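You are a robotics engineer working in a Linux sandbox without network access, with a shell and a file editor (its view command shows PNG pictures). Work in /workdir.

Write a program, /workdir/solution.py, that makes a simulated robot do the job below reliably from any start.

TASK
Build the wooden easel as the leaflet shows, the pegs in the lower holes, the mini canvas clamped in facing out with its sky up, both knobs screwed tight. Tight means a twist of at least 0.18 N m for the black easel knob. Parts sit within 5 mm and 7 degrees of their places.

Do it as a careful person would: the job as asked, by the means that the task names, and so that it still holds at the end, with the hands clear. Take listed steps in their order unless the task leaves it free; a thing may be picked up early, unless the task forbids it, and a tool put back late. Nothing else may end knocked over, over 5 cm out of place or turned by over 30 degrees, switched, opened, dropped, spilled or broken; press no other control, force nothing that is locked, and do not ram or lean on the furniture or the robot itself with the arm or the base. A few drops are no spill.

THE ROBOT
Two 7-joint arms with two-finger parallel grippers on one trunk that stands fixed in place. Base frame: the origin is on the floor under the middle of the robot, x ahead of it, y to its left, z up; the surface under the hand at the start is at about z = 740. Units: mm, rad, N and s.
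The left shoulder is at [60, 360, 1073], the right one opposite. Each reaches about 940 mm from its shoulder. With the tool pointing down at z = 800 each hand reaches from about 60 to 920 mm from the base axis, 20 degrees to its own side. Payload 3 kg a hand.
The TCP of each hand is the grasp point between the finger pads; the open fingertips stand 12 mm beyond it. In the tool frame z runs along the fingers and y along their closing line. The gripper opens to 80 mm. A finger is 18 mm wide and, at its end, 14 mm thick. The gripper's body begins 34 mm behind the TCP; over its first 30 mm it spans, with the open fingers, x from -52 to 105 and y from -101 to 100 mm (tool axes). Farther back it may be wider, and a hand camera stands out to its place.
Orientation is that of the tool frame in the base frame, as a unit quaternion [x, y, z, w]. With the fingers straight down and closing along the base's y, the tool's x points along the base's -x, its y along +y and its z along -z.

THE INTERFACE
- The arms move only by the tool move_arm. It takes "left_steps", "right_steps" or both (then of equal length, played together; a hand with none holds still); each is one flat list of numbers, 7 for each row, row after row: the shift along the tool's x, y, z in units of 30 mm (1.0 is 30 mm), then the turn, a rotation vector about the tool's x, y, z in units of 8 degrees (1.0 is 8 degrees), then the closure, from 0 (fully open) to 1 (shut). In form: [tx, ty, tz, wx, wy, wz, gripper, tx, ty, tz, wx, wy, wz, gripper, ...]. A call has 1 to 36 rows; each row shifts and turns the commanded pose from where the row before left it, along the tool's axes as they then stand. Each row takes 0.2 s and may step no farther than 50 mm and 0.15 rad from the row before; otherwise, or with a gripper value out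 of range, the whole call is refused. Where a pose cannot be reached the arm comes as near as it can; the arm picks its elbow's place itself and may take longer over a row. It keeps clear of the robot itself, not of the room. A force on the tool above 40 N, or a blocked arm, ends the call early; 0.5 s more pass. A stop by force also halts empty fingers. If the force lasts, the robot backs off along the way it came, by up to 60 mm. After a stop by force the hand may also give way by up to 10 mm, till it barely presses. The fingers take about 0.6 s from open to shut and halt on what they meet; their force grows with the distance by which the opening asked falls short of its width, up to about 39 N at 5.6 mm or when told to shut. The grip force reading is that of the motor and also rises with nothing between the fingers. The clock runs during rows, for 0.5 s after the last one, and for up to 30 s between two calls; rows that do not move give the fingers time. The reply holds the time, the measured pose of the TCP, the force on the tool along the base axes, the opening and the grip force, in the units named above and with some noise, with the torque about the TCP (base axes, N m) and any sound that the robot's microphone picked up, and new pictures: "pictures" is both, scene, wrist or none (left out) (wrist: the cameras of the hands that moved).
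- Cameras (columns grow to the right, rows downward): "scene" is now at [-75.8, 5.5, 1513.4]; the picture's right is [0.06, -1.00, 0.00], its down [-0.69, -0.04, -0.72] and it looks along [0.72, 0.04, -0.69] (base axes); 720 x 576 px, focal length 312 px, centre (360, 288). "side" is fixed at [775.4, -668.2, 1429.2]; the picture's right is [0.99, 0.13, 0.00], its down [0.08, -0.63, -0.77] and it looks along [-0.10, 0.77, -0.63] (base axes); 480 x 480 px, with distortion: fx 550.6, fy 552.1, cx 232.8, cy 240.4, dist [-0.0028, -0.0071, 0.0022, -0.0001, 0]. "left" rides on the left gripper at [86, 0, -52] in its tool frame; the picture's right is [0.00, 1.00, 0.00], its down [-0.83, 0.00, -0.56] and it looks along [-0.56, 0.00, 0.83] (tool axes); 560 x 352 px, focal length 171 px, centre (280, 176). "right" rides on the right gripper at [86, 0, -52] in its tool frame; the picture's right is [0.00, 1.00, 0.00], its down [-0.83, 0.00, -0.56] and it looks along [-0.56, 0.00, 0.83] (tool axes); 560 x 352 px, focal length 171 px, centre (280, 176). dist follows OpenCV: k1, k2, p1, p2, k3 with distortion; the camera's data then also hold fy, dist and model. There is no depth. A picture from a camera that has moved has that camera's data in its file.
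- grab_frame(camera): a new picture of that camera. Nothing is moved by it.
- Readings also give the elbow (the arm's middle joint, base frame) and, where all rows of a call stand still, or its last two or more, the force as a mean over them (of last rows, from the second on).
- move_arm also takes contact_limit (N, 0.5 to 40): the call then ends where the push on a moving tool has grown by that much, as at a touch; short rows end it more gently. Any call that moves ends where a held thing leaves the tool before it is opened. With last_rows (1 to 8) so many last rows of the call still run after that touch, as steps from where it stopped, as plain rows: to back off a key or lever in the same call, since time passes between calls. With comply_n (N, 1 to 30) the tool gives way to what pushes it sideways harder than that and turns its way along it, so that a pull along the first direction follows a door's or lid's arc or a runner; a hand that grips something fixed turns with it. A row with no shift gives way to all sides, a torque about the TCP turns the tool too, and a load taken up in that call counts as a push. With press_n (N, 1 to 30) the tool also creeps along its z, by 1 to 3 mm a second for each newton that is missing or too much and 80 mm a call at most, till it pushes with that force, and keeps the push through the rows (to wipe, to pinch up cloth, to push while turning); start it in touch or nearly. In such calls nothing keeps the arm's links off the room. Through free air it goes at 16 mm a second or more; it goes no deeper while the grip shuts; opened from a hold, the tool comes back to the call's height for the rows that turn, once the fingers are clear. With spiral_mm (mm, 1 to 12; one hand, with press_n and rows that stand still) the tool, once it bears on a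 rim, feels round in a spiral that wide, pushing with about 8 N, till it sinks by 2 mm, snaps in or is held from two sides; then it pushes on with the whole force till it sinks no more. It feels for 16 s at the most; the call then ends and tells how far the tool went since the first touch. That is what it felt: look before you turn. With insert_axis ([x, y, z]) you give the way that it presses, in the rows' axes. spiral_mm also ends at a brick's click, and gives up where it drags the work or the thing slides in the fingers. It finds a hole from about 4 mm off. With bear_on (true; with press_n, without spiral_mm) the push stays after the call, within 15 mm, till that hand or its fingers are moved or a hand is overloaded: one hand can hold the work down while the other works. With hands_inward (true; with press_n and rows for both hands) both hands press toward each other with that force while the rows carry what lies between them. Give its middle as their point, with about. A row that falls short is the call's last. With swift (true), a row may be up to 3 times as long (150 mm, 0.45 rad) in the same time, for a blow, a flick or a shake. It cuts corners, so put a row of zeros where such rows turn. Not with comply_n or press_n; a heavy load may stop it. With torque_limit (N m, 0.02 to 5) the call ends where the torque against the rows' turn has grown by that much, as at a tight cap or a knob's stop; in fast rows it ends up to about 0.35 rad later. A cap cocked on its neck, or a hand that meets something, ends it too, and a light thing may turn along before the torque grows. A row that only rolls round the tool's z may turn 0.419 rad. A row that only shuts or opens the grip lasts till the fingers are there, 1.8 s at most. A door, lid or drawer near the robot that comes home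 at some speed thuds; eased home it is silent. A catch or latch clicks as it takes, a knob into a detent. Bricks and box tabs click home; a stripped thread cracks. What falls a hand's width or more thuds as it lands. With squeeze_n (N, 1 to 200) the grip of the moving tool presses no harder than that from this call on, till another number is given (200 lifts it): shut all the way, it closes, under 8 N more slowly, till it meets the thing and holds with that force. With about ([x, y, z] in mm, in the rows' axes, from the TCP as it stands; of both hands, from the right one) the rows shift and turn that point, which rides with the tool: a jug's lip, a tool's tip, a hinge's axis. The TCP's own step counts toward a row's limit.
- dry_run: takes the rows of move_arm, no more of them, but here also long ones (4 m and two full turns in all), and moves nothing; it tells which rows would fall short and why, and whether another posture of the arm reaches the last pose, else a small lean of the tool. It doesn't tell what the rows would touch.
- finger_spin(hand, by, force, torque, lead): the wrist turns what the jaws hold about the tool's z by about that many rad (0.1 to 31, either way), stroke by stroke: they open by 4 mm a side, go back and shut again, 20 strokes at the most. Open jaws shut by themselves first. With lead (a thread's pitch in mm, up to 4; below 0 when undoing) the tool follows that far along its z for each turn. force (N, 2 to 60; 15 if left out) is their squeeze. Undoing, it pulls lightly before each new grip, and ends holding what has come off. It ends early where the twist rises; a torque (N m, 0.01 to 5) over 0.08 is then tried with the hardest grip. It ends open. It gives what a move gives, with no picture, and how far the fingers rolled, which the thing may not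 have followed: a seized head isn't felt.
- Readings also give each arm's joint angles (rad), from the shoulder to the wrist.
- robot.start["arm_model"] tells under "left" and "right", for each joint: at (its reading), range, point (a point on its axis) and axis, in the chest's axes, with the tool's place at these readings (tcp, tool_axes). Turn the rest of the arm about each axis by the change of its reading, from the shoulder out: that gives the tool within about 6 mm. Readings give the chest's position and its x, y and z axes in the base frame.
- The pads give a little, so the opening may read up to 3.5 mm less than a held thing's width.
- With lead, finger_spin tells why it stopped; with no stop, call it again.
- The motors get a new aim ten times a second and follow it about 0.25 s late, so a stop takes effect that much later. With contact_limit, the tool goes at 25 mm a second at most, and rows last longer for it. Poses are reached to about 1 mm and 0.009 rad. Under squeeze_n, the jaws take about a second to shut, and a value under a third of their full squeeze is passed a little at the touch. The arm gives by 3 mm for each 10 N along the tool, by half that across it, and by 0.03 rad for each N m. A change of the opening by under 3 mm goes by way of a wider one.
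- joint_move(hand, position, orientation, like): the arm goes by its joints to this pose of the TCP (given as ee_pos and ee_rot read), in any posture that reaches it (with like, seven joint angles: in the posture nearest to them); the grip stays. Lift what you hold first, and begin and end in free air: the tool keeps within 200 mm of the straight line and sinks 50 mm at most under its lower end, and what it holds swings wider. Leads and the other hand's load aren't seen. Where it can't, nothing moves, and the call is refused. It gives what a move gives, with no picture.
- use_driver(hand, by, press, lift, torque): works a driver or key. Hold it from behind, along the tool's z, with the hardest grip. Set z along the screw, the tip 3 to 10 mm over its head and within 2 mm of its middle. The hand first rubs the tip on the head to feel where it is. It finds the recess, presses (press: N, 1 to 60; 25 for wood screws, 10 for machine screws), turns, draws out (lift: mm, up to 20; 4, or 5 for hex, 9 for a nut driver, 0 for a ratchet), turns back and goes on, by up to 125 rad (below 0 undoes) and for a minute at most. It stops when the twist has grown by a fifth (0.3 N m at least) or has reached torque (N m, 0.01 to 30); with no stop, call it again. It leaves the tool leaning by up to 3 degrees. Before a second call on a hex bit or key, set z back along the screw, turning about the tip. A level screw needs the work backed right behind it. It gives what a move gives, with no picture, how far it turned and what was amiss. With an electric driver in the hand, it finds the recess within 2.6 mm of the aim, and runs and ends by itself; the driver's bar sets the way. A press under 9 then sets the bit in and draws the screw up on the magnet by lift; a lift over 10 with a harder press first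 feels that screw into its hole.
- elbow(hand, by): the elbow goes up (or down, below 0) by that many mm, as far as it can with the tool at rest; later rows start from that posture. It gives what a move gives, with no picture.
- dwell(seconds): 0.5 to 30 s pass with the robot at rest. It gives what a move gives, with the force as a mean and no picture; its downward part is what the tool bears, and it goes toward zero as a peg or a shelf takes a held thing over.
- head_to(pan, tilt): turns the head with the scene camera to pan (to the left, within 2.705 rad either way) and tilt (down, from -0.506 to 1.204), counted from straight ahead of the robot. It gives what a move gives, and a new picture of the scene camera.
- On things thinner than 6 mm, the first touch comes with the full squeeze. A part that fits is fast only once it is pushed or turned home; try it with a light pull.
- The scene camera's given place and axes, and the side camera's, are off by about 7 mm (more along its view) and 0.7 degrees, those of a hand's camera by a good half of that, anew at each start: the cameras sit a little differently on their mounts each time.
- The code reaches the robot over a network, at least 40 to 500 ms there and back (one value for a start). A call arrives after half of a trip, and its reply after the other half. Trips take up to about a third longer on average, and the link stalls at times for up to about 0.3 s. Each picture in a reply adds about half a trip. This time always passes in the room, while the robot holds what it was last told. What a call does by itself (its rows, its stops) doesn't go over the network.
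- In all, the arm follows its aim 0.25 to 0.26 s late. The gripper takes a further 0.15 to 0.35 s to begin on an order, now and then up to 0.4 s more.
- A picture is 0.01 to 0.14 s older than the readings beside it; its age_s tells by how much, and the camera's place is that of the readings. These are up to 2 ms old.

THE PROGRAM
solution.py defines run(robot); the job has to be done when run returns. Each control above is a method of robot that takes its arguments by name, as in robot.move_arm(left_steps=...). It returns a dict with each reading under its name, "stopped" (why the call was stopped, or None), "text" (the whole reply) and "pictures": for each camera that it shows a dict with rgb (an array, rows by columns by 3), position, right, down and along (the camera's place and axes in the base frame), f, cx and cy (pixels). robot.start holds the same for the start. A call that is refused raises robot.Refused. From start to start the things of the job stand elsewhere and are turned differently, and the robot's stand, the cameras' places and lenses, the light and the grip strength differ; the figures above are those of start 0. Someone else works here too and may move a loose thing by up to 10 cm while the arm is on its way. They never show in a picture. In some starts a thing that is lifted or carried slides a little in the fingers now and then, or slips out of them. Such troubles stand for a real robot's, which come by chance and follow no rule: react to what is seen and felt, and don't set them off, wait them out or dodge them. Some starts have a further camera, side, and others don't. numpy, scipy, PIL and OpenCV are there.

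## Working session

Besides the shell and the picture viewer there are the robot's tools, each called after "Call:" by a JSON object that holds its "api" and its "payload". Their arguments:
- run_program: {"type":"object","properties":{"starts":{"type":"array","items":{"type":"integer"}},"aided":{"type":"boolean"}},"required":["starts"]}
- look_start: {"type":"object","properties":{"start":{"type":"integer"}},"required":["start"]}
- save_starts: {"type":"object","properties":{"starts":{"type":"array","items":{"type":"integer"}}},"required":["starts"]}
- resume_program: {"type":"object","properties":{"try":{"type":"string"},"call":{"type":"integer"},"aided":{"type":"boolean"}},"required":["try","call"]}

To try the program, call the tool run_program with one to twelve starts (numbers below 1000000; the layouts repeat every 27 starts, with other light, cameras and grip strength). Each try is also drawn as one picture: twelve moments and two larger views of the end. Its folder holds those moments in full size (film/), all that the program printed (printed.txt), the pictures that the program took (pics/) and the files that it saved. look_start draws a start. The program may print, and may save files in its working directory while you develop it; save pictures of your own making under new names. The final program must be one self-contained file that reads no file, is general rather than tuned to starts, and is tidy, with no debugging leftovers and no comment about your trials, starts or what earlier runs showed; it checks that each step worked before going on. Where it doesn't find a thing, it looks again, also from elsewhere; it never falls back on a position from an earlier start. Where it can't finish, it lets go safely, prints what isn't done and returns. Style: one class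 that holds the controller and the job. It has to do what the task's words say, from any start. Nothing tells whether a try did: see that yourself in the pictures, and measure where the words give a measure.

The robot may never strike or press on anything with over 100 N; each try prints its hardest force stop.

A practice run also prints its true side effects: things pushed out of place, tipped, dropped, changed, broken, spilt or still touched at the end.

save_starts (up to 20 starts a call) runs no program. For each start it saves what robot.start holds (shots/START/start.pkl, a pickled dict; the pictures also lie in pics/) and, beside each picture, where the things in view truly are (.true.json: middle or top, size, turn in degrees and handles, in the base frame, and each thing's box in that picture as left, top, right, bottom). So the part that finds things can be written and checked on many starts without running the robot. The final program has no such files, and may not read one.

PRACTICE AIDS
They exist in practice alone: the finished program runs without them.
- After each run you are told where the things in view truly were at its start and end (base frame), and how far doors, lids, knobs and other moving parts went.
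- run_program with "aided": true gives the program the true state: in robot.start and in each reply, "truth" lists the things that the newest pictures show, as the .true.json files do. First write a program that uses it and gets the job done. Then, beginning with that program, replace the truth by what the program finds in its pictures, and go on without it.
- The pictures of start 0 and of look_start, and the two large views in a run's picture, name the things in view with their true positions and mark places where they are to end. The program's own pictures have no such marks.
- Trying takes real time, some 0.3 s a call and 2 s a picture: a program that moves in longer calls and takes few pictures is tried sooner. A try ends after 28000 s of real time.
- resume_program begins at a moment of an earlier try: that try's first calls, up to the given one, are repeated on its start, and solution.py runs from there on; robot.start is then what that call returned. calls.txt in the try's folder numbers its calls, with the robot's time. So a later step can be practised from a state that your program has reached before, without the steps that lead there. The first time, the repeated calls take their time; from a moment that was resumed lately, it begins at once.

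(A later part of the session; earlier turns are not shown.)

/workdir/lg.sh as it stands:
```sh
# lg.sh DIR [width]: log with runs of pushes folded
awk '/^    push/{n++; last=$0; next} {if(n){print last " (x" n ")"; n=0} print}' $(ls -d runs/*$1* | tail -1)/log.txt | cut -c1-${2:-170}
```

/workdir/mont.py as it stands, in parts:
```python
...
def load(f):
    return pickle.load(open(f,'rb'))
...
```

Call:
{"api": "run_program", "payload": {"starts": [135,136,137,138,139,140,141,142,145,152,157], "aided": true}}

```text
start 135: the program ran to its end; ended at 1940 s after 697 calls; force stops 0; side effects: none; picture: runs/038_start135/film.png
truly, at the start (base frame, mm): easel base middle [800.0, 64.0, 770.0], turned -90.0 degrees; easel upright middle [559.0, 66.0, 748.0], turned 87.0 degrees; ledge peg middle [731.0, -98.0, 764.0], turned -132.0 degrees; easel upright middle [676.0, 37.0, 748.0], turned 91.0 degrees; ledge peg middle [798.0, -120.0, 764.0], turned -162.0 degrees; brush trough middle [586.0, 340.0, 747.0], turned -89.0 degrees; canvas ledge middle [671.0, 336.0, 751.0], turned -90.0 degrees; dark canvas clamp middle [750.0, 328.0, 751.0], turned 83.0 degrees; crown rail middle [908.0, 277.0, 746.0], turned -53.0 degrees; mini canvas middle [755.0, -250.0, 815.0], turned -110.0 degrees; black easel knob middle [612.0, -234.0, 782.0], turned -64.0 degrees; black easel knob middle [633.0, -277.0, 782.0], turned -64.0 degrees; fittings block middle [604.0, -216.0, 760.0], turned -64.0 degrees; slotted canvas block middle [755.0, -250.0, 757.0], turned -110.0 degrees; black canvas cradle middle [632.0, -467.0, 748.0], turned -90.0 degrees; black canvas cradle middle [632.0, -537.0, 748.0], turned -90.0 degrees
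truly, at the end (base frame, mm): easel base middle [612.0, 21.0, 770.0], turned -90.0 degrees; easel upright middle [639.0, -39.0, 895.0], turned -91.0 degrees; ledge peg middle [621.0, -40.0, 829.0], turned -79.0 degrees; easel upright middle [640.0, 80.0, 895.0], turned -93.0 degrees; ledge peg middle [618.0, 80.0, 829.0], turned -89.0 degrees; brush trough middle [609.0, 21.0, 806.0], turned -90.0 degrees; canvas ledge middle [622.0, 20.0, 847.0], turned -90.0 degrees; dark canvas clamp middle [644.0, 20.0, 981.0], turned -90.0 degrees; crown rail middle [658.0, 21.0, 1006.0], turned -90.0 degrees; mini canvas middle [626.0, 19.0, 915.0], turned -90.0 degrees; black easel knob middle [660.0, -39.0, 1022.0], turned -92.0 degrees; black easel knob middle [660.0, 80.0, 1022.0], turned 63.0 degrees; black canvas cradle middle [632.0, -467.0, 748.0], turned -90.0 degrees; black canvas cradle middle [632.0, -537.0, 748.0], turned -90.0 degrees; fittings block middle [604.0, -216.0, 760.0], turned -64.0 degrees; long molding middle [595.0, -693.0, 757.0], turned -90.0 degrees
Trouble: the knob is not where it was
Trouble: the canvas does not sit in its place
Trouble: the canvas does not sit in its place
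Trouble: the canvas does not sit in its place
Trouble: the canvas does not sit in its place

start 136: the program ran to its end; ended at 1214 s after 550 calls; force stops 0; side effects: none; picture: runs/038_start136/film.png
truly, at the start (base frame, mm): easel base middle [781.0, -15.0, 770.0], turned -76.0 degrees; easel upright middle [581.0, 3.0, 748.0], turned 95.0 degrees; ledge peg middle [850.0, -177.0, 764.0], turned -3.0 degrees; easel upright middle [639.0, 3.0, 748.0], turned 86.0 degrees; ledge peg middle [691.0, -288.0, 764.0], turned -72.0 degrees; brush trough middle [588.0, 294.0, 747.0], turned 76.0 degrees; canvas ledge middle [690.0, 275.0, 751.0], turned -90.0 degrees; dark canvas clamp middle [772.0, 282.0, 751.0], turned -89.0 degrees; crown rail middle [832.0, 280.0, 746.0], turned -92.0 degrees; mini canvas middle [806.0, -298.0, 815.0], turned -76.0 degrees; black easel knob middle [547.0, -306.0, 782.0], turned -91.0 degrees; black easel knob middle [546.0, -354.0, 782.0], turned -91.0 degrees; fittings block middle [547.0, -286.0, 760.0], turned -91.0 degrees; black canvas cradle middle [632.0, -517.0, 748.0], turned -90.0 degrees; slotted canvas block middle [806.0, -298.0, 757.0], turned -76.0 degrees; black canvas cradle middle [632.0, -587.0, 748.0], turned -90.0 degrees
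truly, at the end (base frame, mm): easel base middle [781.0, -15.0, 770.0], turned -76.0 degrees; easel upright middle [796.0, 51.0, 895.0], turned -76.0 degrees; ledge peg middle [742.0, -5.0, 765.0], turned 77.0 degrees; easel upright middle [824.0, -66.0, 895.0], turned -76.0 degrees; ledge peg middle [691.0, -288.0, 764.0], turned -72.0 degrees; brush trough middle [667.0, 505.0, 747.0], turned 73.0 degrees; canvas ledge middle [690.0, 275.0, 751.0], turned -90.0 degrees; dark canvas clamp middle [772.0, 282.0, 751.0], turned -89.0 degrees; crown rail middle [832.0, 280.0, 746.0], turned -92.0 degrees; mini canvas middle [632.0, -418.0, 803.0], turned -180.0 degrees; black easel knob middle [547.0, -306.0, 782.0], turned -91.0 degrees; black easel knob middle [546.0, -354.0, 782.0], turned -91.0 degrees; fittings block middle [547.0, -286.0, 760.0], turned -91.0 degrees; black canvas cradle middle [632.0, -517.0, 748.0], turned -90.0 degrees; black canvas cradle middle [632.0, -587.0, 748.0], turned -90.0 degrees
Trouble: the hand meets something on its way to the base
Trouble: the hand meets something on its way to the base
Trouble: the hand meets something on its way to the base
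Trouble: the canvas does not reach the table
Trouble: the trough cannot be brought to its place
Trouble: the trough cannot be brought to its place
Trouble: the trough cannot be brought to its place
Trouble: no plan peg
Trouble: no plan ledge
Trouble: no plan knob
Trouble: no plan canvas
Trouble: no plan clamp

start 137: the program ran to its end; ended at 681 s after 337 calls; force stops 0; side effects: ez peg0 on the floor; ez canvas was dropped, not set down; ez ledge was dropped, not set down; ez post0 was dropped, not set down; ez clamp was dropped, not set down; picture: runs/038_start137/film.png
truly, at the start (base frame, mm): easel base middle [777.0, -17.0, 770.0], turned -7.0 degrees; easel upright middle [573.0, 68.0, 748.0], turned 88.0 degrees; ledge peg middle [669.0, -202.0, 764.0], turned 76.0 degrees; easel upright middle [620.0, -6.0, 748.0], turned 87.0 degrees; ledge peg middle [836.0, -141.0, 764.0], turned 123.0 degrees; brush trough middle [608.0, 369.0, 747.0], turned -94.0 degrees; canvas ledge middle [695.0, 217.0, 751.0], turned -90.0 degrees; dark canvas clamp middle [784.0, 244.0, 751.0], turned -86.0 degrees; crown rail middle [900.0, 222.0, 746.0], turned -55.0 degrees; mini canvas middle [797.0, -249.0, 815.0], turned -123.0 degrees; black easel knob middle [616.0, -313.0, 782.0], turned -86.0 degrees; black easel knob middle [619.0, -361.0, 782.0], turned -86.0 degrees; fittings block middle [614.0, -293.0, 760.0], turned -86.0 degrees; slotted canvas block middle [797.0, -249.0, 757.0], turned -123.0 degrees; black canvas cradle middle [632.0, -517.0, 748.0], turned -90.0 degrees
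truly, at the end (base frame, mm): easel base middle [608.0, -39.0, 770.0], turned -90.0 degrees; easel upright middle [679.0, 473.0, 759.0], turned 44.0 degrees; ledge peg middle [696.0, -353.0, 7.0], turned -134.0 degrees; easel upright middle [676.0, 518.0, 748.0], turned 102.0 degrees; ledge peg middle [706.0, -414.0, 747.0], turned -37.0 degrees; brush trough middle [608.0, 368.0, 747.0], turned -95.0 degrees; canvas ledge middle [697.0, 217.0, 751.0], turned -95.0 degrees; dark canvas clamp middle [747.0, 184.0, 760.0], turned -108.0 degrees; crown rail middle [897.0, 227.0, 746.0], turned -55.0 degrees; mini canvas middle [681.0, -198.0, 775.0], turned -112.0 degrees; black easel knob middle [614.0, -312.0, 782.0], turned -82.0 degrees; black easel knob middle [769.0, -177.0, 750.0], turned 178.0 degrees; fittings block middle [613.0, -293.0, 760.0], turned -86.0 degrees; black canvas cradle middle [632.0, -517.0, 748.0], turned -90.0 degrees; black canvas cradle middle [632.0, -587.0, 748.0], turned -90.0 degrees
Trouble: the hand meets something on its way to the upright
Trouble: the trough slipped out of the fingers
Trouble: the crown slipped out of the fingers

start 138: the program ran to its end; ended at 804 s after 392 calls; force stops 0; side effects: ez canvas was dropped, not set down; ez clamp was dropped, not set down; ez ledge was dropped, not set down; picture: runs/038_start138/film.png
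truly, at the start (base frame, mm): easel base middle [778.0, -4.0, 770.0], turned 77.0 degrees; easel upright middle [576.0, -18.0, 748.0], turned 98.0 degrees; ledge peg middle [548.0, -209.0, 764.0], turned 82.0 degrees; easel upright middle [645.0, -15.0, 748.0], turned 89.0 degrees; ledge peg middle [650.0, -184.0, 764.0], turned -1.0 degrees; brush trough middle [585.0, 405.0, 747.0], turned -75.0 degrees; canvas ledge middle [698.0, 289.0, 751.0], turned -88.0 degrees; dark canvas clamp middle [820.0, 254.0, 751.0], turned -82.0 degrees; crown rail middle [892.0, 276.0, 746.0], turned 91.0 degrees; mini canvas middle [737.0, -315.0, 815.0], turned -63.0 degrees; black easel knob middle [615.0, -323.0, 782.0], turned -84.0 degrees; black easel knob middle [620.0, -371.0, 782.0], turned -84.0 degrees; fittings block middle [613.0, -303.0, 760.0], turned -84.0 degrees; slotted canvas block middle [737.0, -315.0, 757.0], turned -63.0 degrees
truly, at the end (base frame, mm): easel base middle [610.0, -10.0, 770.0], turned -90.0 degrees; easel upright middle [640.0, 50.0, 895.0], turned -90.0 degrees; ledge peg middle [547.0, -207.0, 764.0], turned 80.0 degrees; easel upright middle [639.0, -69.0, 895.0], turned -90.0 degrees; ledge peg middle [533.0, -69.0, 765.0], turned 89.0 degrees; brush trough middle [607.0, -9.0, 806.0], turned -90.0 degrees; canvas ledge middle [704.0, 288.0, 751.0], turned -91.0 degrees; dark canvas clamp middle [762.0, 266.0, 751.0], turned -94.0 degrees; crown rail middle [892.0, 276.0, 746.0], turned 91.0 degrees; mini canvas middle [655.0, -369.0, 783.0], turned -89.0 degrees; black easel knob middle [616.0, -325.0, 784.0], turned -89.0 degrees; black easel knob middle [676.0, 20.0, 771.0], turned -111.0 degrees; fittings block middle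 [613.0, -303.0, 760.0], turned -84.0 degrees; black canvas cradle middle [632.0, -517.0, 748.0], turned -90.0 degrees; black canvas cradle middle [632.0, -587.0, 748.0], turned -90.0 degrees
Trouble: the upright is not where it was
Trouble: the base is not where it was
Trouble: no plan crown
Trouble: the knob is not where it was

start 139: the program ran to its end; ended at 652 s after 327 calls; force stops 0; side effects: ez ledge was dropped, not set down; ez post1 was dropped, not set down; ez post0 was dropped, not set down; picture: runs/038_start139/film.png
truly, at the start (base frame, mm): easel base middle [754.0, 5.0, 770.0], turned -98.0 degrees; easel upright middle [591.0, 20.0, 748.0], turned 91.0 degrees; ledge peg middle [745.0, -166.0, 764.0], turned -158.0 degrees; easel upright middle [628.0, 0.0, 748.0], turned 90.0 degrees; ledge peg middle [904.0, -90.0, 764.0], turned -46.0 degrees; brush trough middle [589.0, 270.0, 747.0], turned 97.0 degrees; canvas ledge middle [699.0, 293.0, 751.0], turned -86.0 degrees; dark canvas clamp middle [797.0, 282.0, 751.0], turned -83.0 degrees; crown rail middle [904.0, 203.0, 746.0], turned 88.0 degrees; mini canvas middle [864.0, -299.0, 815.0], turned -65.0 degrees; black easel knob middle [649.0, -324.0, 782.0], turned -55.0 degrees; black easel knob middle [676.0, -364.0, 782.0], turned -55.0 degrees; fittings block middle [637.0, -308.0, 760.0], turned -55.0 degrees; slotted canvas block middle [864.0, -299.0, 757.0], turned -65.0 degrees; black canvas cradle middle [632.0, -517.0, 748.0], turned -90.0 degrees
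truly, at the end (base frame, mm): easel base middle [610.0, -10.0, 770.0], turned -90.0 degrees; easel upright middle [675.0, 521.0, 748.0], turned 146.0 degrees; ledge peg middle [773.0, -155.0, 747.0], turned 115.0 degrees; easel upright middle [730.0, -202.0, 748.0], turned 174.0 degrees; ledge peg middle [570.0, -381.0, 764.0], turned -91.0 degrees; brush trough middle [590.0, 272.0, 747.0], turned 97.0 degrees; canvas ledge middle [706.0, 295.0, 751.0], turned -86.0 degrees; dark canvas clamp middle [803.0, 285.0, 751.0], turned -82.0 degrees; crown rail middle [904.0, 203.0, 746.0], turned 88.0 degrees; mini canvas middle [735.0, -35.0, 760.0], turned -79.0 degrees; black easel knob middle [648.0, -324.0, 782.0], turned -56.0 degrees; black easel knob middle [676.0, -364.0, 782.0], turned -57.0 degrees; black canvas cradle middle [632.0, -517.0, 748.0], turned -90.0 degrees; fittings block middle [637.0, -308.0, 760.0], turned -55.0 degrees; black canvas cradle middle [632.0, -587.0, 748.0], turned -90.0 degrees
Trouble: the trough slipped out of the fingers
Trouble: no plan crown

start 140: the program ran to its end; ended at 781 s after 346 calls; force stops 0; side effects: ez peg0 on the floor; ez ledge was dropped, not set down; ez clamp was dropped, not set down; ez canvas was dropped, not set down; picture: runs/038_start140/film.png
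truly, at the start (base frame, mm): easel base middle [794.0, 25.0, 770.0], turned 88.0 degrees; easel upright middle [576.0, 27.0, 748.0], turned 89.0 degrees; ledge peg middle [584.0, -152.0, 764.0], turned -68.0 degrees; easel upright middle [632.0, 12.0, 748.0], turned 91.0 degrees; ledge peg middle [533.0, -88.0, 764.0], turned -13.0 degrees; brush trough middle [592.0, 309.0, 747.0], turned -81.0 degrees; canvas ledge middle [688.0, 286.0, 751.0], turned -92.0 degrees; dark canvas clamp middle [781.0, 300.0, 751.0], turned -82.0 degrees; crown rail middle [883.0, 356.0, 746.0], turned -90.0 degrees; mini canvas middle [786.0, -275.0, 815.0], turned -53.0 degrees; black easel knob middle [650.0, -311.0, 782.0], turned -88.0 degrees; black easel knob middle [652.0, -359.0, 782.0], turned -88.0 degrees; fittings block middle [649.0, -291.0, 760.0], turned -88.0 degrees; slotted canvas block middle [786.0, -275.0, 757.0], turned -53.0 degrees; black canvas cradle middle [632.0, -517.0, 748.0], turned -90.0 degrees
truly, at the end (base frame, mm): easel base middle [610.0, -8.0, 770.0], turned -90.0 degrees; easel upright middle [640.0, 49.0, 895.0], turned -90.0 degrees; ledge peg middle [433.0, -300.0, 7.0], turned 149.0 degrees; easel upright middle [639.0, -71.0, 895.0], turned -90.0 degrees; ledge peg middle [589.0, -106.0, 765.0], turned -173.0 degrees; brush trough middle [607.0, -9.0, 806.0], turned -90.0 degrees; canvas ledge middle [617.0, -10.0, 823.0], turned -90.0 degrees; dark canvas clamp middle [743.0, 164.0, 751.0], turned -97.0 degrees; crown rail middle [883.0, 356.0, 746.0], turned -90.0 degrees; mini canvas middle [743.0, -226.0, 781.0], turned -75.0 degrees; black easel knob middle [588.0, -344.0, 750.0], turned 76.0 degrees; black easel knob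 middle [652.0, -359.0, 782.0], turned -88.0 degrees; black canvas cradle middle [632.0, -517.0, 748.0], turned -90.0 degrees; fittings block middle [649.0, -291.0, 760.0], turned -88.0 degrees; black canvas cradle middle [632.0, -587.0, 748.0], turned -90.0 degrees
Trouble: no plan crown

start 141: the program ran to its end; ended at 803 s after 338 calls; force stops 0; side effects: ez peg0 on the floor; ez canvas was dropped, not set down; ez post1 was dropped, not set down; ez trough was dropped, not set down; picture: runs/038_start141/film.png
truly, at the start (base frame, mm): easel base middle [795.0, 28.0, 770.0], turned 91.0 degrees; easel upright middle [575.0, 24.0, 748.0], turned 99.0 degrees; ledge peg middle [773.0, -164.0, 764.0], turned -67.0 degrees; easel upright middle [628.0, 0.0, 748.0], turned 90.0 degrees; ledge peg middle [720.0, -134.0, 764.0], turned -174.0 degrees; brush trough middle [617.0, 289.0, 747.0], turned 88.0 degrees; canvas ledge middle [707.0, 285.0, 751.0], turned -91.0 degrees; dark canvas clamp middle [778.0, 270.0, 751.0], turned -90.0 degrees; crown rail middle [858.0, 294.0, 746.0], turned 100.0 degrees; mini canvas middle [795.0, -309.0, 815.0], turned -103.0 degrees; black easel knob middle [625.0, -336.0, 782.0], turned -61.0 degrees; black easel knob middle [649.0, -378.0, 782.0], turned -61.0 degrees; fittings block middle [616.0, -318.0, 760.0], turned -61.0 degrees; slotted canvas block middle [795.0, -309.0, 757.0], turned -103.0 degrees; black canvas cradle middle [632.0, -517.0, 748.0], turned -90.0 degrees
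truly, at the end (base frame, mm): easel base middle [610.0, -12.0, 770.0], turned -90.0 degrees; easel upright middle [674.0, 525.0, 748.0], turned -175.0 degrees; ledge peg middle [657.0, -285.0, 7.0], turned 85.0 degrees; easel upright middle [671.0, 505.0, 748.0], turned 2.0 degrees; ledge peg middle [664.0, -319.0, 747.0], turned 163.0 degrees; brush trough middle [718.0, -24.0, 757.0], turned -91.0 degrees; canvas ledge middle [708.0, 283.0, 751.0], turned -90.0 degrees; dark canvas clamp middle [778.0, 270.0, 751.0], turned -90.0 degrees; crown rail middle [656.0, 79.0, 771.0], turned 101.0 degrees; mini canvas middle [828.0, -188.0, 769.0], turned -64.0 degrees; black easel knob middle [688.0, -373.0, 750.0], turned -179.0 degrees; black easel knob middle [652.0, 18.0, 768.0], turned 157.0 degrees; fittings block middle [617.0, -318.0, 760.0], turned -61.0 degrees; black canvas cradle middle [632.0, -517.0, 748.0], turned -90.0 degrees; black canvas cradle middle [632.0, -587.0, 748.0], turned -90.0 degrees
Trouble: the hand meets something on its way to the upright
Trouble: the peg is not where it was
Trouble: the hand meets something on its way to the clamp

start 142: the program ran to its end; ended at 1803 s after 726 calls; force stops 0; side effects: none; picture: runs/038_start142/film.png
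truly, at the start (base frame, mm): easel base middle [787.0, -18.0, 770.0], turned 59.0 degrees; easel upright middle [550.0, -63.0, 748.0], turned 93.0 degrees; ledge peg middle [940.0, -242.0, 764.0], turned -116.0 degrees; easel upright middle [607.0, -83.0, 748.0], turned 93.0 degrees; ledge peg middle [680.0, -268.0, 764.0], turned 164.0 degrees; brush trough middle [577.0, 255.0, 747.0], turned -82.0 degrees; canvas ledge middle [690.0, 308.0, 751.0], turned -81.0 degrees; dark canvas clamp middle [786.0, 254.0, 751.0], turned -96.0 degrees; crown rail middle [903.0, 232.0, 746.0], turned -100.0 degrees; mini canvas middle [761.0, -271.0, 815.0], turned -74.0 degrees; black easel knob middle [617.0, -347.0, 782.0], turned -97.0 degrees; black easel knob middle [611.0, -394.0, 782.0], turned -97.0 degrees; fittings block middle [619.0, -327.0, 760.0], turned -97.0 degrees; slotted canvas block middle [761.0, -271.0, 757.0], turned -74.0 degrees; black canvas cradle middle [632.0, -517.0, 748.0], turned -90.0 degrees
truly, at the end (base frame, mm): easel base middle [609.0, -13.0, 770.0], turned -90.0 degrees; easel upright middle [639.0, 47.0, 895.0], turned -90.0 degrees; ledge peg middle [609.0, 47.0, 830.0], turned 98.0 degrees; easel upright middle [639.0, -73.0, 895.0], turned -90.0 degrees; ledge peg middle [612.0, -73.0, 830.0], turned -64.0 degrees; brush trough middle [607.0, -13.0, 806.0], turned -90.0 degrees; canvas ledge middle [621.0, -13.0, 845.0], turned -90.0 degrees; dark canvas clamp middle [645.0, -13.0, 980.0], turned -90.0 degrees; crown rail middle [659.0, -12.0, 1005.0], turned 91.0 degrees; mini canvas middle [626.0, -15.0, 914.0], turned -90.0 degrees; black easel knob middle [661.0, 47.0, 1021.0], turned -92.0 degrees; black easel knob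 middle [662.0, -73.0, 1021.0], turned 59.0 degrees; fittings block middle [619.0, -327.0, 760.0], turned -96.0 degrees; black canvas cradle middle [632.0, -517.0, 748.0], turned -90.0 degrees; black canvas cradle middle [632.0, -587.0, 748.0], turned -90.0 degrees
Trouble: the base is not where it was
Trouble: the peg is not where it was
Trouble: the hand meets something on its way to the ledge
Trouble: the hand meets something on its way to the knob
Trouble: the peg does not sit in its place

start 145: the program ran to its end; ended at 696 s after 357 calls; force stops 0; side effects: none; picture: runs/038_start145/film.png
truly, at the start (base frame, mm): easel base middle [783.0, 8.0, 770.0], turned 102.0 degrees; easel upright middle [556.0, 34.0, 748.0], turned 86.0 degrees; ledge peg middle [680.0, -175.0, 764.0], turned 125.0 degrees; easel upright middle [627.0, -35.0, 748.0], turned 87.0 degrees; ledge peg middle [608.0, -251.0, 764.0], turned -133.0 degrees; brush trough middle [580.0, 310.0, 747.0], turned -97.0 degrees; canvas ledge middle [677.0, 282.0, 751.0], turned -88.0 degrees; dark canvas clamp middle [765.0, 300.0, 751.0], turned -81.0 degrees; crown rail middle [858.0, 284.0, 746.0], turned -83.0 degrees; mini canvas middle [810.0, -310.0, 815.0], turned -65.0 degrees; black easel knob middle [672.0, -313.0, 782.0], turned -99.0 degrees; black easel knob middle [664.0, -361.0, 782.0], turned -99.0 degrees; fittings block middle [675.0, -294.0, 760.0], turned -99.0 degrees; black canvas cradle middle [632.0, -517.0, 748.0], turned -90.0 degrees; slotted canvas block middle [810.0, -310.0, 757.0], turned -65.0 degrees
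truly, at the end (base frame, mm): easel base middle [610.0, -10.0, 770.0], turned -90.0 degrees; easel upright middle [767.0, -126.0, 758.0], turned -117.0 degrees; ledge peg middle [570.0, -51.0, 765.0], turned 40.0 degrees; easel upright middle [672.0, 520.0, 748.0], turned -176.0 degrees; ledge peg middle [609.0, -250.0, 764.0], turned -130.0 degrees; brush trough middle [583.0, 308.0, 747.0], turned -97.0 degrees; canvas ledge middle [676.0, 283.0, 751.0], turned -88.0 degrees; dark canvas clamp middle [764.0, 300.0, 751.0], turned -81.0 degrees; crown rail middle [832.0, 282.0, 746.0], turned -97.0 degrees; mini canvas middle [726.0, -20.0, 770.0], turned -91.0 degrees; black easel knob middle [745.0, -255.0, 750.0], turned -62.0 degrees; black easel knob middle [619.0, -372.0, 753.0], turned -35.0 degrees; black canvas cradle middle [632.0, -517.0, 748.0], turned -90.0 degrees; black canvas cradle middle [632.0, -587.0, 748.0], turned -90.0 degrees; fittings block middle [675.0, -294.0, 760.0], turned -99.0 degrees
Trouble: the upright slipped out of the fingers

start 152: the program ran to its end; ended at 738 s after 396 calls; force stops 0; side effects: none; picture: runs/038_start152/film.png
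truly, at the start (base frame, mm): easel base middle [840.0, 165.0, 770.0], turned -4.0 degrees; easel upright middle [631.0, 154.0, 748.0], turned 93.0 degrees; ledge peg middle [769.0, -220.0, 764.0], turned -69.0 degrees; easel upright middle [685.0, 111.0, 748.0], turned 87.0 degrees; ledge peg middle [699.0, -56.0, 764.0], turned -39.0 degrees; brush trough middle [640.0, 439.0, 747.0], turned -85.0 degrees; canvas ledge middle [740.0, 375.0, 751.0], turned -90.0 degrees; dark canvas clamp middle [816.0, 352.0, 751.0], turned -87.0 degrees; crown rail middle [940.0, 396.0, 746.0], turned -102.0 degrees; mini canvas middle [892.0, -176.0, 815.0], turned -96.0 degrees; black easel knob middle [627.0, -222.0, 782.0], turned -104.0 degrees; black easel knob middle [615.0, -269.0, 782.0], turned -104.0 degrees; fittings block middle [632.0, -203.0, 760.0], turned -104.0 degrees
truly, at the end (base frame, mm): easel base middle [649.0, 28.0, 770.0], turned -90.0 degrees; easel upright middle [678.0, 89.0, 895.0], turned -90.0 degrees; ledge peg middle [662.0, 88.0, 828.0], turned 94.0 degrees; easel upright middle [679.0, -31.0, 895.0], turned -90.0 degrees; ledge peg middle [663.0, -31.0, 828.0], turned 97.0 degrees; brush trough middle [647.0, 28.0, 806.0], turned -90.0 degrees; canvas ledge middle [661.0, 29.0, 847.0], turned -90.0 degrees; dark canvas clamp middle [683.0, 28.0, 981.0], turned -89.0 degrees; crown rail middle [933.0, 401.0, 746.0], turned -102.0 degrees; mini canvas middle [665.0, 28.0, 915.0], turned -90.0 degrees; black easel knob middle [627.0, -222.0, 782.0], turned -104.0 degrees; black easel knob middle [615.0, -269.0, 782.0], turned -104.0 degrees; leaflet middle [1110.0, 113.0, 873.0], turned -85.0 degrees; black canvas cradle middle [682.0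, -417.0, 748.0], turned -90.0 degrees; black canvas cradle middle [682.0, -487.0, 748.0], turned -90.0 degrees; long molding middle [645.0, -643.0, 757.0], turned -90.0 degrees
Trouble: the base is not where it was
Trouble: the crown was stopped on its way
Trouble: the left hand was stopped on its way
Trouble: the left hand finds no way
Trouble: the left hand finds no way

start 157: the program ran to its end; ended at 2325 s after 946 calls; force stops 0; side effects: none; picture: runs/038_start157/film.png
truly, at the start (base frame, mm): easel base middle [757.0, 77.0, 770.0], turned -101.0 degrees; easel upright middle [577.0, 115.0, 748.0], turned 99.0 degrees; ledge peg middle [898.0, 83.0, 764.0], turned 54.0 degrees; easel upright middle [628.0, 100.0, 748.0], turned 90.0 degrees; ledge peg middle [665.0, -91.0, 764.0], turned -52.0 degrees; brush trough middle [606.0, 381.0, 747.0], turned -89.0 degrees; canvas ledge middle [695.0, 369.0, 751.0], turned -90.0 degrees; dark canvas clamp middle [799.0, 333.0, 751.0], turned 89.0 degrees; crown rail middle [919.0, 308.0, 746.0], turned -65.0 degrees; mini canvas middle [775.0, -204.0, 815.0], turned -69.0 degrees; black easel knob middle [653.0, -250.0, 782.0], turned -91.0 degrees; black easel knob middle [652.0, -298.0, 782.0], turned -91.0 degrees; fittings block middle [653.0, -230.0, 760.0], turned -91.0 degrees; slotted canvas block middle [775.0, -204.0, 757.0], turned -69.0 degrees
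truly, at the end (base frame, mm): easel base middle [609.0, 8.0, 770.0], turned -90.0 degrees; easel upright middle [639.0, -51.0, 895.0], turned -90.0 degrees; ledge peg middle [623.0, -52.0, 829.0], turned 88.0 degrees; easel upright middle [639.0, 68.0, 895.0], turned -90.0 degrees; ledge peg middle [622.0, 68.0, 829.0], turned 96.0 degrees; brush trough middle [607.0, 9.0, 806.0], turned -90.0 degrees; canvas ledge middle [621.0, 8.0, 847.0], turned -90.0 degrees; dark canvas clamp middle [645.0, 8.0, 981.0], turned -90.0 degrees; crown rail middle [660.0, 9.0, 1005.0], turned -89.0 degrees; mini canvas middle [626.0, 7.0, 915.0], turned -90.0 degrees; black easel knob middle [662.0, -51.0, 1021.0], turned -117.0 degrees; black easel knob middle [661.0, 68.0, 1021.0], turned 65.0 degrees; black canvas cradle middle [632.0, -417.0, 748.0], turned -90.0 degrees; black canvas cradle middle [632.0, -487.0, 748.0], turned -90.0 degrees; long molding middle [595.0, -643.0, 757.0], turned -90.0 degrees; fittings block middle [653.0, -230.0, 760.0], turned -90.0 degrees
Trouble: the hand meets something on its way to the clamp
Trouble: the peg does not sit in its place
Trouble: the peg does not sit in its place
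Trouble: the peg does not sit in its place
Trouble: the peg does not sit in its place
```

```bash
cd /workdir; for r in 135 142 157; do echo == $r; sh lg.sh 038_start$r 150 | awk '/TAKE.* knob/{k=1} k' | grep -vE '^  (held|confirm)|^survey|^   (bas|sta|kno)' | awk '/TROUBLE.*sit/{n++} n<1 || (n==1 && /TROUBLE/)' | tail -n 24; done
```

```text
== 135
TAKE c354 t759 knob right firm0 
  inspect v80 m8.7,3.5 base d1.9,0.7 e0.8,-0.1,-0.1 y-0.5 t0/0 knob d1.0,-0.1,0.3 e-0.1,-1.7,0.5 t11 lean 1.4,0.6 0.5,1.1
    push -0.6,-0.6,16.3>6: -0.5,0.1,6.5 F-0.3,0.0,-0.6 (x1)
   ! c380 the twist at the wrist rose to the torque asked for []
  inspect v82 m8.8,7.7 base d2.4,0.3 e2.0,-2.3,-0.1 y-0.2 t0/0 knob d2.4,2.8,-0.4 e1.5,-2.0,-0.9 t10 lean 0.9,0.1 0.0,0.9
TAKE c386 t975 knob left firm47 >600,220,-90
    push -0.5,-0.4,45.3>-8: 0.1,0.9,0.0 F0.8,0.4,1.0 (x1)
TROUBLE c405 the knob is not where it was @ fit_part>put_aside>relocate>set_down>confirm>confirm
TAKE c430 t1077 knob left firm0 
  inspect v97 m7.9,6.6 base d1.5,0.1 e1.1,-0.5,-0.1 y-0.4 t0/0 knob d-1.6,0.0,1.0 e-0.1,0.1,0.6 t10 lean -1.2,-0.0 -0.4,-0.2
    push 0.3,-0.3,16.8>6: -0.0,-0.6,7.1 F-0.6,-0.1,0.8 (x1)
   ! c456 the twist at the wrist rose to the torque asked for []
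  inspect v99 m7.5,5.3 base d2.5,0.1 e-1.1,0.6,-0.1 y-0.5 t0/0 knob d-1.0,-2.9,0.4 e1.3,1.1,-0.2 t9 lean -0.1,-1.0 0.2,-1.1
  inspect v101 m8.6 base d2.5,0.5 e-2.1,-1.6,-0.1 y-1.0 t0/0 lean 0.3,-0.3 0.9,-0.8
  inspect v103 m7.9 base d2.1,0.4 e-0.8,0.1,-0.1 y-0.6 t0/0 lean -1.4,-2.7 -0.0,-0.0
  inspect v105 m8.8 base d1.6,0.1 e0.1,1.4,-0.1 y-0.7 t0/0 lean -0.6,-1.9 -0.0,-0.0
  inspect v107 m7.3 base d1.0,0.5 e0.8,0.6,-0.1 y-0.2 t0/0 lean -2.4,-2.8 0.0,-0.0
  inspect v109 m6.9 base d0.7,0.4 e0.9,-0.1,-0.1 y0.2 t0/0 lean -1.1,-0.7 0.1,1.3
   final trough -0.2,1.7,-0.8 1.3 m0.34 e1.8,0.1,-0.9 y-0.3 t9/9
   final ledge -0.7,-1.0,-1.0 0.6 m0.66 e0.1,0.7,1.0 y0.3 t9/10
   final clamp 0.8,-0.2,0.6 0.6 m0.59 e2.9,0.3,1.3 y0.1 t11/10
   final canvas 4.3,-0.8,-0.0 0.2 m0.56 e0.9,-3.3,1.3 y0.4 t10/10
TROUBLE c504 the canvas does not sit in its place @ align
== 142
    push -0.5,0.1,17.0>6: -1.2,0.3,5.8 F0.0,1.3,2.3 (x4)
   ! c633 the twist at the wrist rose to the torque asked for []
  inspect v135 m5.9,7.3 base d1.2,0.1 e0.8,-0.8,-0.1 y0.7 t0/0 knob d-2.3,0.1,-0.8 e0.8,0.8,-0.9 t10 lean -0.2,-0.4 0.2,-4.2
TAKE c639 t1442 knob right firm0 
  inspect v138 m7.3,5.6 base d0.7,0.3 e0.9,-1.5,-0.1 y0.3 t0/0 knob d-0.7,-0.2,-0.0 e-0.0,0.4,-0.5 t11 lean 1.4,-1.2 1.6,-0.3
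    push -1.0,0.2,16.2>6: -1.1,1.0,6.0 F0.1,-0.8,-0.7 (x4)
   ! c679 the twist at the wrist rose to the torque asked for []
  inspect v140 m6.0,5.3 base d0.7,0.4 e1.6,-1.5,-0.1 y0.7 t0/0 knob d-1.8,0.1,-0.4 e0.2,0.6,-0.5 t10 lean -0.0,-0.0 1.6,-1.7
  inspect v142 m6.6 base d1.5,0.1 e1.0,-0.1,-0.1 y0.7 t0/0 lean -0.1,-0.1 2.3,-2.6
  inspect v144 m7.3 base d1.8,0.1 e-0.8,-0.2,-0.1 y0.5 t0/0 lean 0.4,0.5 -0.0,0.0
  inspect v146 m6.3 base d1.8,0.2 e0.7,0.7,-0.1 y0.8 t0/0 lean 0.2,-0.0 0.2,0.2
  inspect v148 m6.8 base d1.4,0.2 e2.1,1.1,-0.1 y0.6 t0/0 lean -0.0,0.1 0.0,-0.0
  inspect v150 m6.9 base d1.0,0.8 e1.4,0.4,-0.1 y-0.2 t0/0 lean 1.0,0.1 -0.8,-0.7
   final trough 0.5,1.0,-0.1 0.6 m0.25 e1.7,-0.0,-0.2 y-0.1 t9/9
   final ledge 0.5,-0.8,-0.0 0.5 m0.51 e0.0,-0.1,2.9 y0.1 t10/14
   final clamp 0.2,0.6,-0.1 0.3 m0.44 e1.0,0.1,1.6 y0.0 t10/10
   final canvas 1.7,1.4,0.1 0.6 m0.75 e0.9,1.1,2.0 y0.2 t10/10
   final knob 0.2,-0.3,0.1 0.0 m0.33 e-0.5,0.0,0.1 t10
   final knob -0.5,-0.7,0.2 0.0 m0.31 e0.6,0.7,0.2 t10
   final upright -0.1,-0.0,0.0 0.3 m0.00 e0.6,-0.2,-0.1 y-0.3 t10/10
   final upright 0.1,0.0,0.0 0.3 m0.00 e0.7,0.7,-0.0 y-0.2 t10/10
   final crown -0.3,-0.2,0.1 0.2 m0.31 e0.0,-0.4,0.3 y-1.1 t10/10
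   final peg 0.1,0.2,7.9 2.6 m0.34 e3.9,-0.3,-0.7 t85
TROUBLE c727 the peg does not sit in its place @ align
== 157
  inspect v107 m8.4,6.8 base d1.4,0.1 e1.7,-1.6,-0.1 y0.6 t0/0 knob d-1.0,0.2,1.2 e0.8,1.0,1.5 t10 lean -0.8,0.5 2.7,0.0
    push 1.3,0.9,15.5>6: 0.4,0.4,13.2 F-0.6,-0.4,0.2 (x8)
   stray c692 n15 right -1.1,-0.3,1.6,2.3,-0.7,-0.1,1.1 -1.1,-0.3,1.6,2.3,-0.6,-0.1,0.9
  inspect v109 m8.6,6.7 base d0.5,0.0 e1.9,-1.2,-0.1 y0.5 t0/0 knob d-0.0,0.2,0.6 e0.5,0.2,1.4 t10 lean -0.1,0.3 -0.3,-0.2
    push 0.1,0.2,15.6>6: -0.7,-0.7,7.6 F0.0,-0.8,0.9 (x1)
   ! c707 the twist at the wrist rose to the torque asked for []
  inspect v111 m7.7,7.9 base d1.3,0.2 e1.0,-0.3,-0.1 y0.3 t0/0 knob d-0.5,-0.7,0.2 e0.3,-0.2,0.2 t10 lean -0.1,0.0 -0.3,-0.0
  inspect v113 m7.9 base d1.0,0.0 e1.9,-0.8,-0.1 y0.3 t0/0 lean -0.4,-0.4 -0.1,-0.0
  inspect v115 m8.9 base d1.8,0.0 e0.1,-0.3,-0.1 y0.4 t0/0 lean 0.3,0.2 0.0,-0.0
  inspect v117 m8.5 base d0.5,0.1 e0.6,-0.4,-0.1 y0.3 t0/0 lean -0.4,0.0 -0.2,-0.2
  inspect v119 m8.9 base d0.4,0.1 e1.0,-0.3,-0.1 y0.2 t0/0 lean -0.2,0.1 -0.1,-0.0
  inspect v121 m7.8 base d0.9,0.0 e1.9,-0.2,-0.1 y0.2 t0/0 lean -2.3,-1.4 -0.5,-0.8
   final trough -0.5,1.1,-1.2 1.2 m0.44 e2.1,-0.7,-1.3 y0.4 t9/9
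   final ledge 0.2,-1.3,-0.5 0.3 m0.73 e0.0,-0.3,0.5 y-0.0 t10/11
   final clamp 0.0,0.6,-0.1 0.5 m0.64 e1.6,-0.1,0.5 y0.0 t10/11
   final canvas -0.1,0.5,-0.1 0.5 m0.73 e0.8,-0.0,1.0 y0.2 t11/11
   final knob -0.1,-0.1,-0.0 0.0 m0.37 e0.6,-0.9,-0.1 t10
   final knob -0.4,-0.5,0.2 0.0 m0.22 e0.8,0.4,0.2 t10
   final upright 0.2,0.1,0.0 0.7 m0.00 e0.8,0.1,0.0 y0.3 t10/10
   final upright 0.0,0.1,0.0 0.2 m0.00 e0.7,0.2,-0.0 y0.2 t10/10
   final crown -0.4,0.1,0.3 0.2 m0.31 e0.9,-0.7,0.5 y-0.7 t10/10
   final peg -0.2,0.2,4.0 3.1 m0.44 e2.7,-0.8,-0.5 t84
   final peg 0.1,0.1,4.3 2.3 m0.41 e3.0,0.1,-0.4 t84
TROUBLE c755 the peg does not sit in its place @ align
```

```bash
cd /workdir && cat t_track.py; export OMP_NUM_THREADS=1; cat > t_pegs.py <<'E'
import sys,glob,pickle,numpy as np
from types import SimpleNamespace
for r in sys.argv[1:]:
    d=sorted(glob.glob('runs/*%s'%r))[-1]; last=None; print(d); out=[]
    for f in sorted(glob.glob(d+'/view*.pkl')):
        st=pickle.load(open(f,'rb'))[2]
        if st.get('task',0)<8: continue
        T=st['truth']; b=[t for t in T if t['name']=='easel base']
        P=sorted([t for t in T if t['name']=='ledge peg' and t['centre'][2]>800],key=lambda t:t['centre'][1]); C=[t for t in T if t['name']=='mini canvas' and t['centre'][2]>890]; L=[t for t in T if t['name']=='canvas ledge']
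        if b and len(P)==2:
            x=tuple(int(b[0]['centre'][0]+13.5-t['centre'][0]) for t in P)+tuple(int(t['centre'][1]-b[0]['centre'][1]) for t in C)+tuple(t['tilt'] for t in L)
            if last is None or len(x)!=len(last) or np.abs(np.subtract(x,last)).max()>1: out.append('v%d/T%d:%s'%(st['pics'],st['task'],','.join(map(str,x)))); last=x
    print(' '.join(out))
E
python t_pegs.py 038_start135 038_start142 038_start157 038_start152 031_start112 031_start113 031_start114 031_start118; grep -n "nudge" runs/038_start142/moves.txt | cut -c1-120 | tail -16
```

```text
import sys,glob,pickle,numpy as np
d='runs/'+sys.argv[1] if '_' in sys.argv[1] else sorted(glob.glob('runs/0*_start'+sys.argv[1]))[-1]; name=sys.argv[2]; first=int(sys.argv[3]) if len(sys.argv)>3 else 0
last=None
for f in sorted(glob.glob(d+'/view*.pkl')):
    n=int(f[-7:-4])
    if n<first: continue
    h,_,st=pickle.load(open(f,'rb'))
    ts=sorted([t for t in st['truth'] if name in t['name']],key=lambda t:t['centre'][1])
    o=' '.join('%s t%s'%(np.round(t['centre']).astype(int).tolist(),t['tilt']) for t in ts)
    if o and o!=last: print(n,'t%.0f'%st['reply']['t'],[p.kind for p in st['held'].values() if p],o); last=o
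runs/038_start135
v54/T8:0,0,0 v56/T8:0,0,10 v62/T9:0,0,6,11 v64/T9:0,0,-1,10 v81/T12:4,4,-1,11 v98/T13:9,10,-1,10 v106/T14:6,10,-1,10 v147/T14:4,9,-1,10 v169/T14:4,7,-2,9
runs/038_start142
v80/T8:0,0,0 v94/T8:0,0,10 v100/T9:0,0,1,10 v134/T12:5,6,1,10 v139/T13:11,13,1,15 v145/T14:11,13,-2,15
runs/038_start157
v58/T8:0,0,0 v60/T8:0,0,10 v66/T9:0,0,1,10 v110/T13:5,5,2,11 v116/T14:5,5,0,11 v139/T14:1,5,0,10 v141/T14:0,1,0,10
runs/038_start152
v68/T8:0,0,0 v70/T8:0,0,10 v72/T8:0,0,13 v76/T9:0,0,4,13 v78/T9:0,0,0,11
runs/031_start112
v64/T8:0,0,0 v66/T8:0,0,10 v68/T8:0,0,13 v72/T9:0,0,0,13 v74/T9:0,0,2,10 v94/T12:1,4,3,10 v99/T13:1,8,3,10
runs/031_start113
v70/T8:0,0,0 v72/T8:0,0,10 v78/T9:1,1,0,10 v100/T12:0,5,-1,10 v105/T13:0,10,0,10
runs/031_start114
v54/T8:0,0,0 v56/T8:0,0,10 v62/T9:0,0,-5,10 v64/T9:0,0,1,10 v81/T12:0,5,3,10 v86/T13:0,10,4,10
runs/031_start118
v66/T8:0,0,0 v68/T8:0,0,9 v74/T9:0,0,0,10 v98/T13:0,6,1,10
551:692 1701.9 r 624.5,-157.8,908.5 F 0.2,0.2,-0.3 T 0.0,0.0,-0.1 w0.2  align>nudge
554:697 1713.5 l 620.1,134.2,909.1 F -0.2,-0.4,-0.5 T 0.3,0.1,0.0 w0.1  nudge>settle
555:698 1714.5 l 620.3,133.9,907.8 F 0.0,0.2,0.1 T -0.1,0.1,-0.2 w0.1  nudge>settle
556:699 1715.4 l 620.0,133.1,908.1 F -0.8,0.7,0.3 T 0.2,-0.1,0.2 w0.1  nudge>settle
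557:700 1720.8 l 622.3,86.5,908.4 F -0.3,2.1,0.7 T -0.2,0.1,-0.1 w0.1  align>nudge
558:701 1722.7 l 621.3,132.5,908.3 F -0.2,0.8,0.0 T 0.0,0.3,0.0 w0.1  align>nudge
561:706 1737.0 l 545.5,-72.0,837.1 F -0.1,-0.4,0.3 T -0.2,0.0,0.3 w0.1  nudge>settle
562:707 1737.9 l 544.7,-73.7,837.2 F 0.7,-0.1,1.0 T 0.3,-0.2,0.4 w0.1  nudge>settle
563:708 1738.9 l 545.3,-73.6,837.9 F -0.5,-0.1,0.2 T -0.6,-0.1,0.1 w0.1  nudge>settle
564:709 1743.2 l 575.2,-71.9,833.1 F -1.3,-1.2,-0.2 T 0.2,-0.2,0.0 w0.1 STOP align>nudge
565:710 1744.7 l 545.1,-72.8,836.8 F -0.4,-0.1,-0.5 T -0.2,-0.1,0.0 w0.1  align>nudge
568:715 1762.0 l 544.1,47.8,836.8 F 0.4,0.6,-0.2 T 0.0,0.0,0.0 w0.1  nudge>settle
569:716 1762.9 l 544.3,47.0,836.7 F -0.3,-0.1,0.4 T 0.1,0.1,-0.4 w0.1  nudge>settle
570:717 1763.8 l 545.1,47.7,837.5 F -0.6,0.6,0.2 T 0.1,0.1,0.1 w0.1  nudge>settle
571:718 1767.6 l 572.0,48.7,832.7 F 0.0,-0.3,0.1 T 0.2,-0.1,-0.2 w0.1 STOP align>nudge
572:719 1769.2 l 544.6,46.8,836.5 F 0.4,-0.1,0.1 T 0.2,0.2,0.2 w0.1  align>nudge
```

```bash
cd /workdir && for r in 136 137 141 142 157; do d=runs/038_start$r; for c in $(grep 'meets something' $d/log.txt | awk '{print substr($2,2)}' | head -2); do echo "== $r c$c"; grep -B2 "TROUBLE c$c " $d/log.txt | cut -c1-130; awk -v c=$c '$1>=c-3 && $1<c' $d/moves.txt | cut -c1-110; done; done
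```

```text
== 136 c73
TAKE c69 t168 base left firm35 >610,-10,-89
  confirm v19 m0.85 d1.1,0.1 e-0.3,0.2,-0.1 y-0.2 t0/0
TROUBLE c73 the hand meets something on its way to the base @ set_base>relocate>take>take
71 175.2 l 788.0,4.7,813.4 F 0.5,0.2,-0.1 T 0.0,0.0,-0.2 w62.2  take>take
72 177.4 l 788.4,-5.0,799.5 F 0.2,2.0,0.8 T 0.4,0.3,-0.5 w62.2 STOP take>take
== 136 c109
TAKE c105 t246 base left firm35 >610,-10,-89
  confirm v32 m0.85 d1.3,0.0 e-0.4,0.1,-0.1 y-0.2 t0/0
TROUBLE c109 the hand meets something on its way to the base @ set_base>relocate>take>take
107 256.3 l 790.2,3.5,811.2 F -0.2,0.0,-0.5 T 0.2,0.3,-0.2 w62.0  take>take
108 258.3 l 789.2,-4.1,797.6 F 0.8,0.0,-0.2 T -0.1,0.3,-0.1 w62.0 STOP take>take
== 137 c118
TAKE c114 t266 upright left firm0 
  confirm v27 m0.88 d0.1,0.0 e-0.0,0.3,0.0 y1.4 t90/90
TROUBLE c118 the hand meets something on its way to the upright @ drop>take>take
116 272.4 l 676.5,579.8,781.8 F -0.1,-0.1,0.5 T 0.1,-0.3,0.4 w30.2  take>take
117 275.0 l 661.8,579.7,755.3 F -0.2,-0.3,-0.4 T 0.1,-0.1,0.3 w30.2 STOP take>take
== 141 c215
TAKE c211 t504 upright left firm0 
  confirm v44 m0.83 d1.7,1.3 e-0.0,-0.9,0.0 y-12.7 t90/90
TROUBLE c215 the hand meets something on its way to the upright @ drop>take>take
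213 509.9 l 673.3,523.9,785.7 F -0.6,-1.1,0.9 T 0.4,-0.4,0.1 w30.0  take>take
214 512.0 l 664.0,525.4,770.9 F 0.1,-0.4,0.5 T -0.5,-0.2,0.1 w30.0 STOP take>take
== 141 c297
TAKE c293 t699 clamp left firm0 
  confirm v63 m0.88 d1.0,0.1 e0.4,-0.9,0.5 y-0.1 t0/0
TROUBLE c297 the hand meets something on its way to the clamp @ drop>take>take
295 706.1 l 778.2,268.2,790.5 F 1.0,-0.9,0.2 T 0.0,0.3,0.2 w64.1  take>take
296 708.6 l 779.1,268.5,768.1 F 0.0,-0.1,0.2 T 0.0,0.1,0.0 w64.1 STOP take>take
== 142 c368
TAKE c364 t767 ledge left firm0 
  confirm v80 m0.65 d0.4,0.2 e-2.5,1.6,0.5 y0.5 t0/0
TROUBLE c368 the hand meets something on its way to the ledge @ fit_part>take>take
366 773.6 l 668.1,300.9,799.1 F 1.1,-0.4,0.0 T 0.2,-0.2,-0.2 w18.1  take>take
367 776.3 l 667.5,301.6,768.4 F 0.0,0.0,0.0 T -0.2,-0.1,0.0 w18.1 STOP take>take
== 142 c559
TAKE c555 t1117 knob right firm0 
  confirm v119 m0.69 d0.9,0.0 e1.5,-0.3,0.0 t0
TROUBLE c559 the hand meets something on its way to the knob @ fit_part>take>take
557 1122.9 r 612.5,-394.1,814.9 F 0.5,0.3,0.7 T -0.3,0.1,-0.1 w39.7  take>take
558 1125.6 r 614.2,-392.7,784.3 F -0.5,-0.2,0.0 T 0.2,0.1,-0.2 w39.7 STOP take>take
== 157 c426
TAKE c422 t864 clamp left firm0 
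  confirm v70 m0.90 d0.7,0.0 e-1.4,-0.3,0.5 y0.1 t0/0
TROUBLE c426 the hand meets something on its way to the clamp @ fit_part>take>take
424 870.8 l 791.2,333.1,792.0 F 0.1,-1.1,0.1 T 0.1,0.0,0.2 w63.7  take>take
425 872.9 l 792.8,334.1,775.2 F -0.4,0.8,1.0 T -0.2,-0.2,0.0 w63.7 STOP take>take
```

```bash
cd /workdir && sh lg.sh 038_start152 210 | tail -n 12; tail -n 14 runs/038_start152/moves.txt | cut -c1-130
```

```text
    push -0.3,-2.2,8.6>-5: -0.4,-2.3,1.9 F0.5,0.1,0.8 (x2)
  inspect v85 m9.0,9.0 base d0.6,0.1 e-0.3,1.6,-0.1 y0.6 t0/0 clamp d-0.4,-1.6,-1.7 e-0.9,1.7,-0.7 y-0.1 t10/10 lean -0.9,-1.4 -0.4,-1.7
TAKE c386 t722 crown left press35 >840,397,78
  confirm v86 m0.65 d4.5,0.1 e2.4,-2.6,0.0 y0.5 t0/0
  confirm v87 m0.69 d6.6,0.4 e-4.2,-3.4,0.0 y0.9 t0/0
  held w40.1 f0 1.8,-2.0,-7.4|-0.1,-0.4,-0.6
TROUBLE c393 the crown was stopped on its way @ fit_part>draw_near>relocate>carry
   stray c397 n24 left 0.4,-0.6,-0.5,2.6,-0.3,1.1,0.1 -0.0,1.7,-0.2,0.1,0.5,0.7,-0.4
TROUBLE c397 the left hand was stopped on its way @ clear_hands>rest>go>go
TROUBLE c397 the left hand finds no way @ clear_hands>rest>go>go
TROUBLE c397 the left hand finds no way @ clear_hands>rest>go>go
CAP
379 714.2 l 682.9,30.1,989.5 F 0.5,0.1,0.8 T 0.6,0.4,-0.5 w52.7 STOP push>push
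380 715.3 l 683.0,30.2,989.3 F 0.2,0.2,0.7 T 0.0,0.0,0.4 w63.6  fit_part>let_go>fingers
381 716.7 l 686.6,30.3,1009.5 F -0.1,-0.2,-1.2 T -0.2,0.0,0.2 w63.6  fit_part>let_go
382 717.6 l 691.5,30.8,1032.9 F -0.5,0.4,-1.1 T 0.2,0.0,-0.1 w63.6  fit_part>let_go
385 721.9 l 431.0,430.5,1073.3 F -0.3,-0.2,0.1 T 0.0,0.1,0.1 w63.6  rest>go>go
386 728.5 l 917.1,402.4,806.0 F -0.5,0.2,0.0 T -0.1,0.2,-0.1 w39.7  travel>go>go
388 729.9 l 943.1,393.3,775.6 F -0.2,0.1,-0.2 T 0.2,0.0,-0.3 w39.7  take>take
389 732.0 l 942.2,393.3,767.4 F 0.6,0.4,1.1 T 0.2,0.0,0.0 w39.7 STOP take>take
390 732.7 l 942.2,393.6,767.2 F -1.2,-2.4,6.3 T -1.4,0.8,-0.6 w40.1  take>take
392 734.0 l 935.8,398.6,767.1 F 3.4,0.1,7.1 T -2.2,0.2,0.9 w39.7  draw_near>relocate>carry
393 735.3 l 935.5,398.9,776.0 F -0.1,0.2,-0.4 T 0.2,0.1,-0.2 w39.7  clear_hands>let_go
394 736.1 l 935.6,398.8,776.3 F -0.3,0.4,0.0 T 0.0,0.1,-0.1 w39.7  clear_hands>let_go
395 736.8 l 935.9,399.3,777.8 F 0.3,-0.5,-0.1 T -0.1,0.1,0.0 w39.7  clear_hands>let_go
396 737.9 l 938.0,398.8,799.5 F 0.9,0.0,0.6 T 0.2,0.2,-0.2 w39.7  rest>go>go
```

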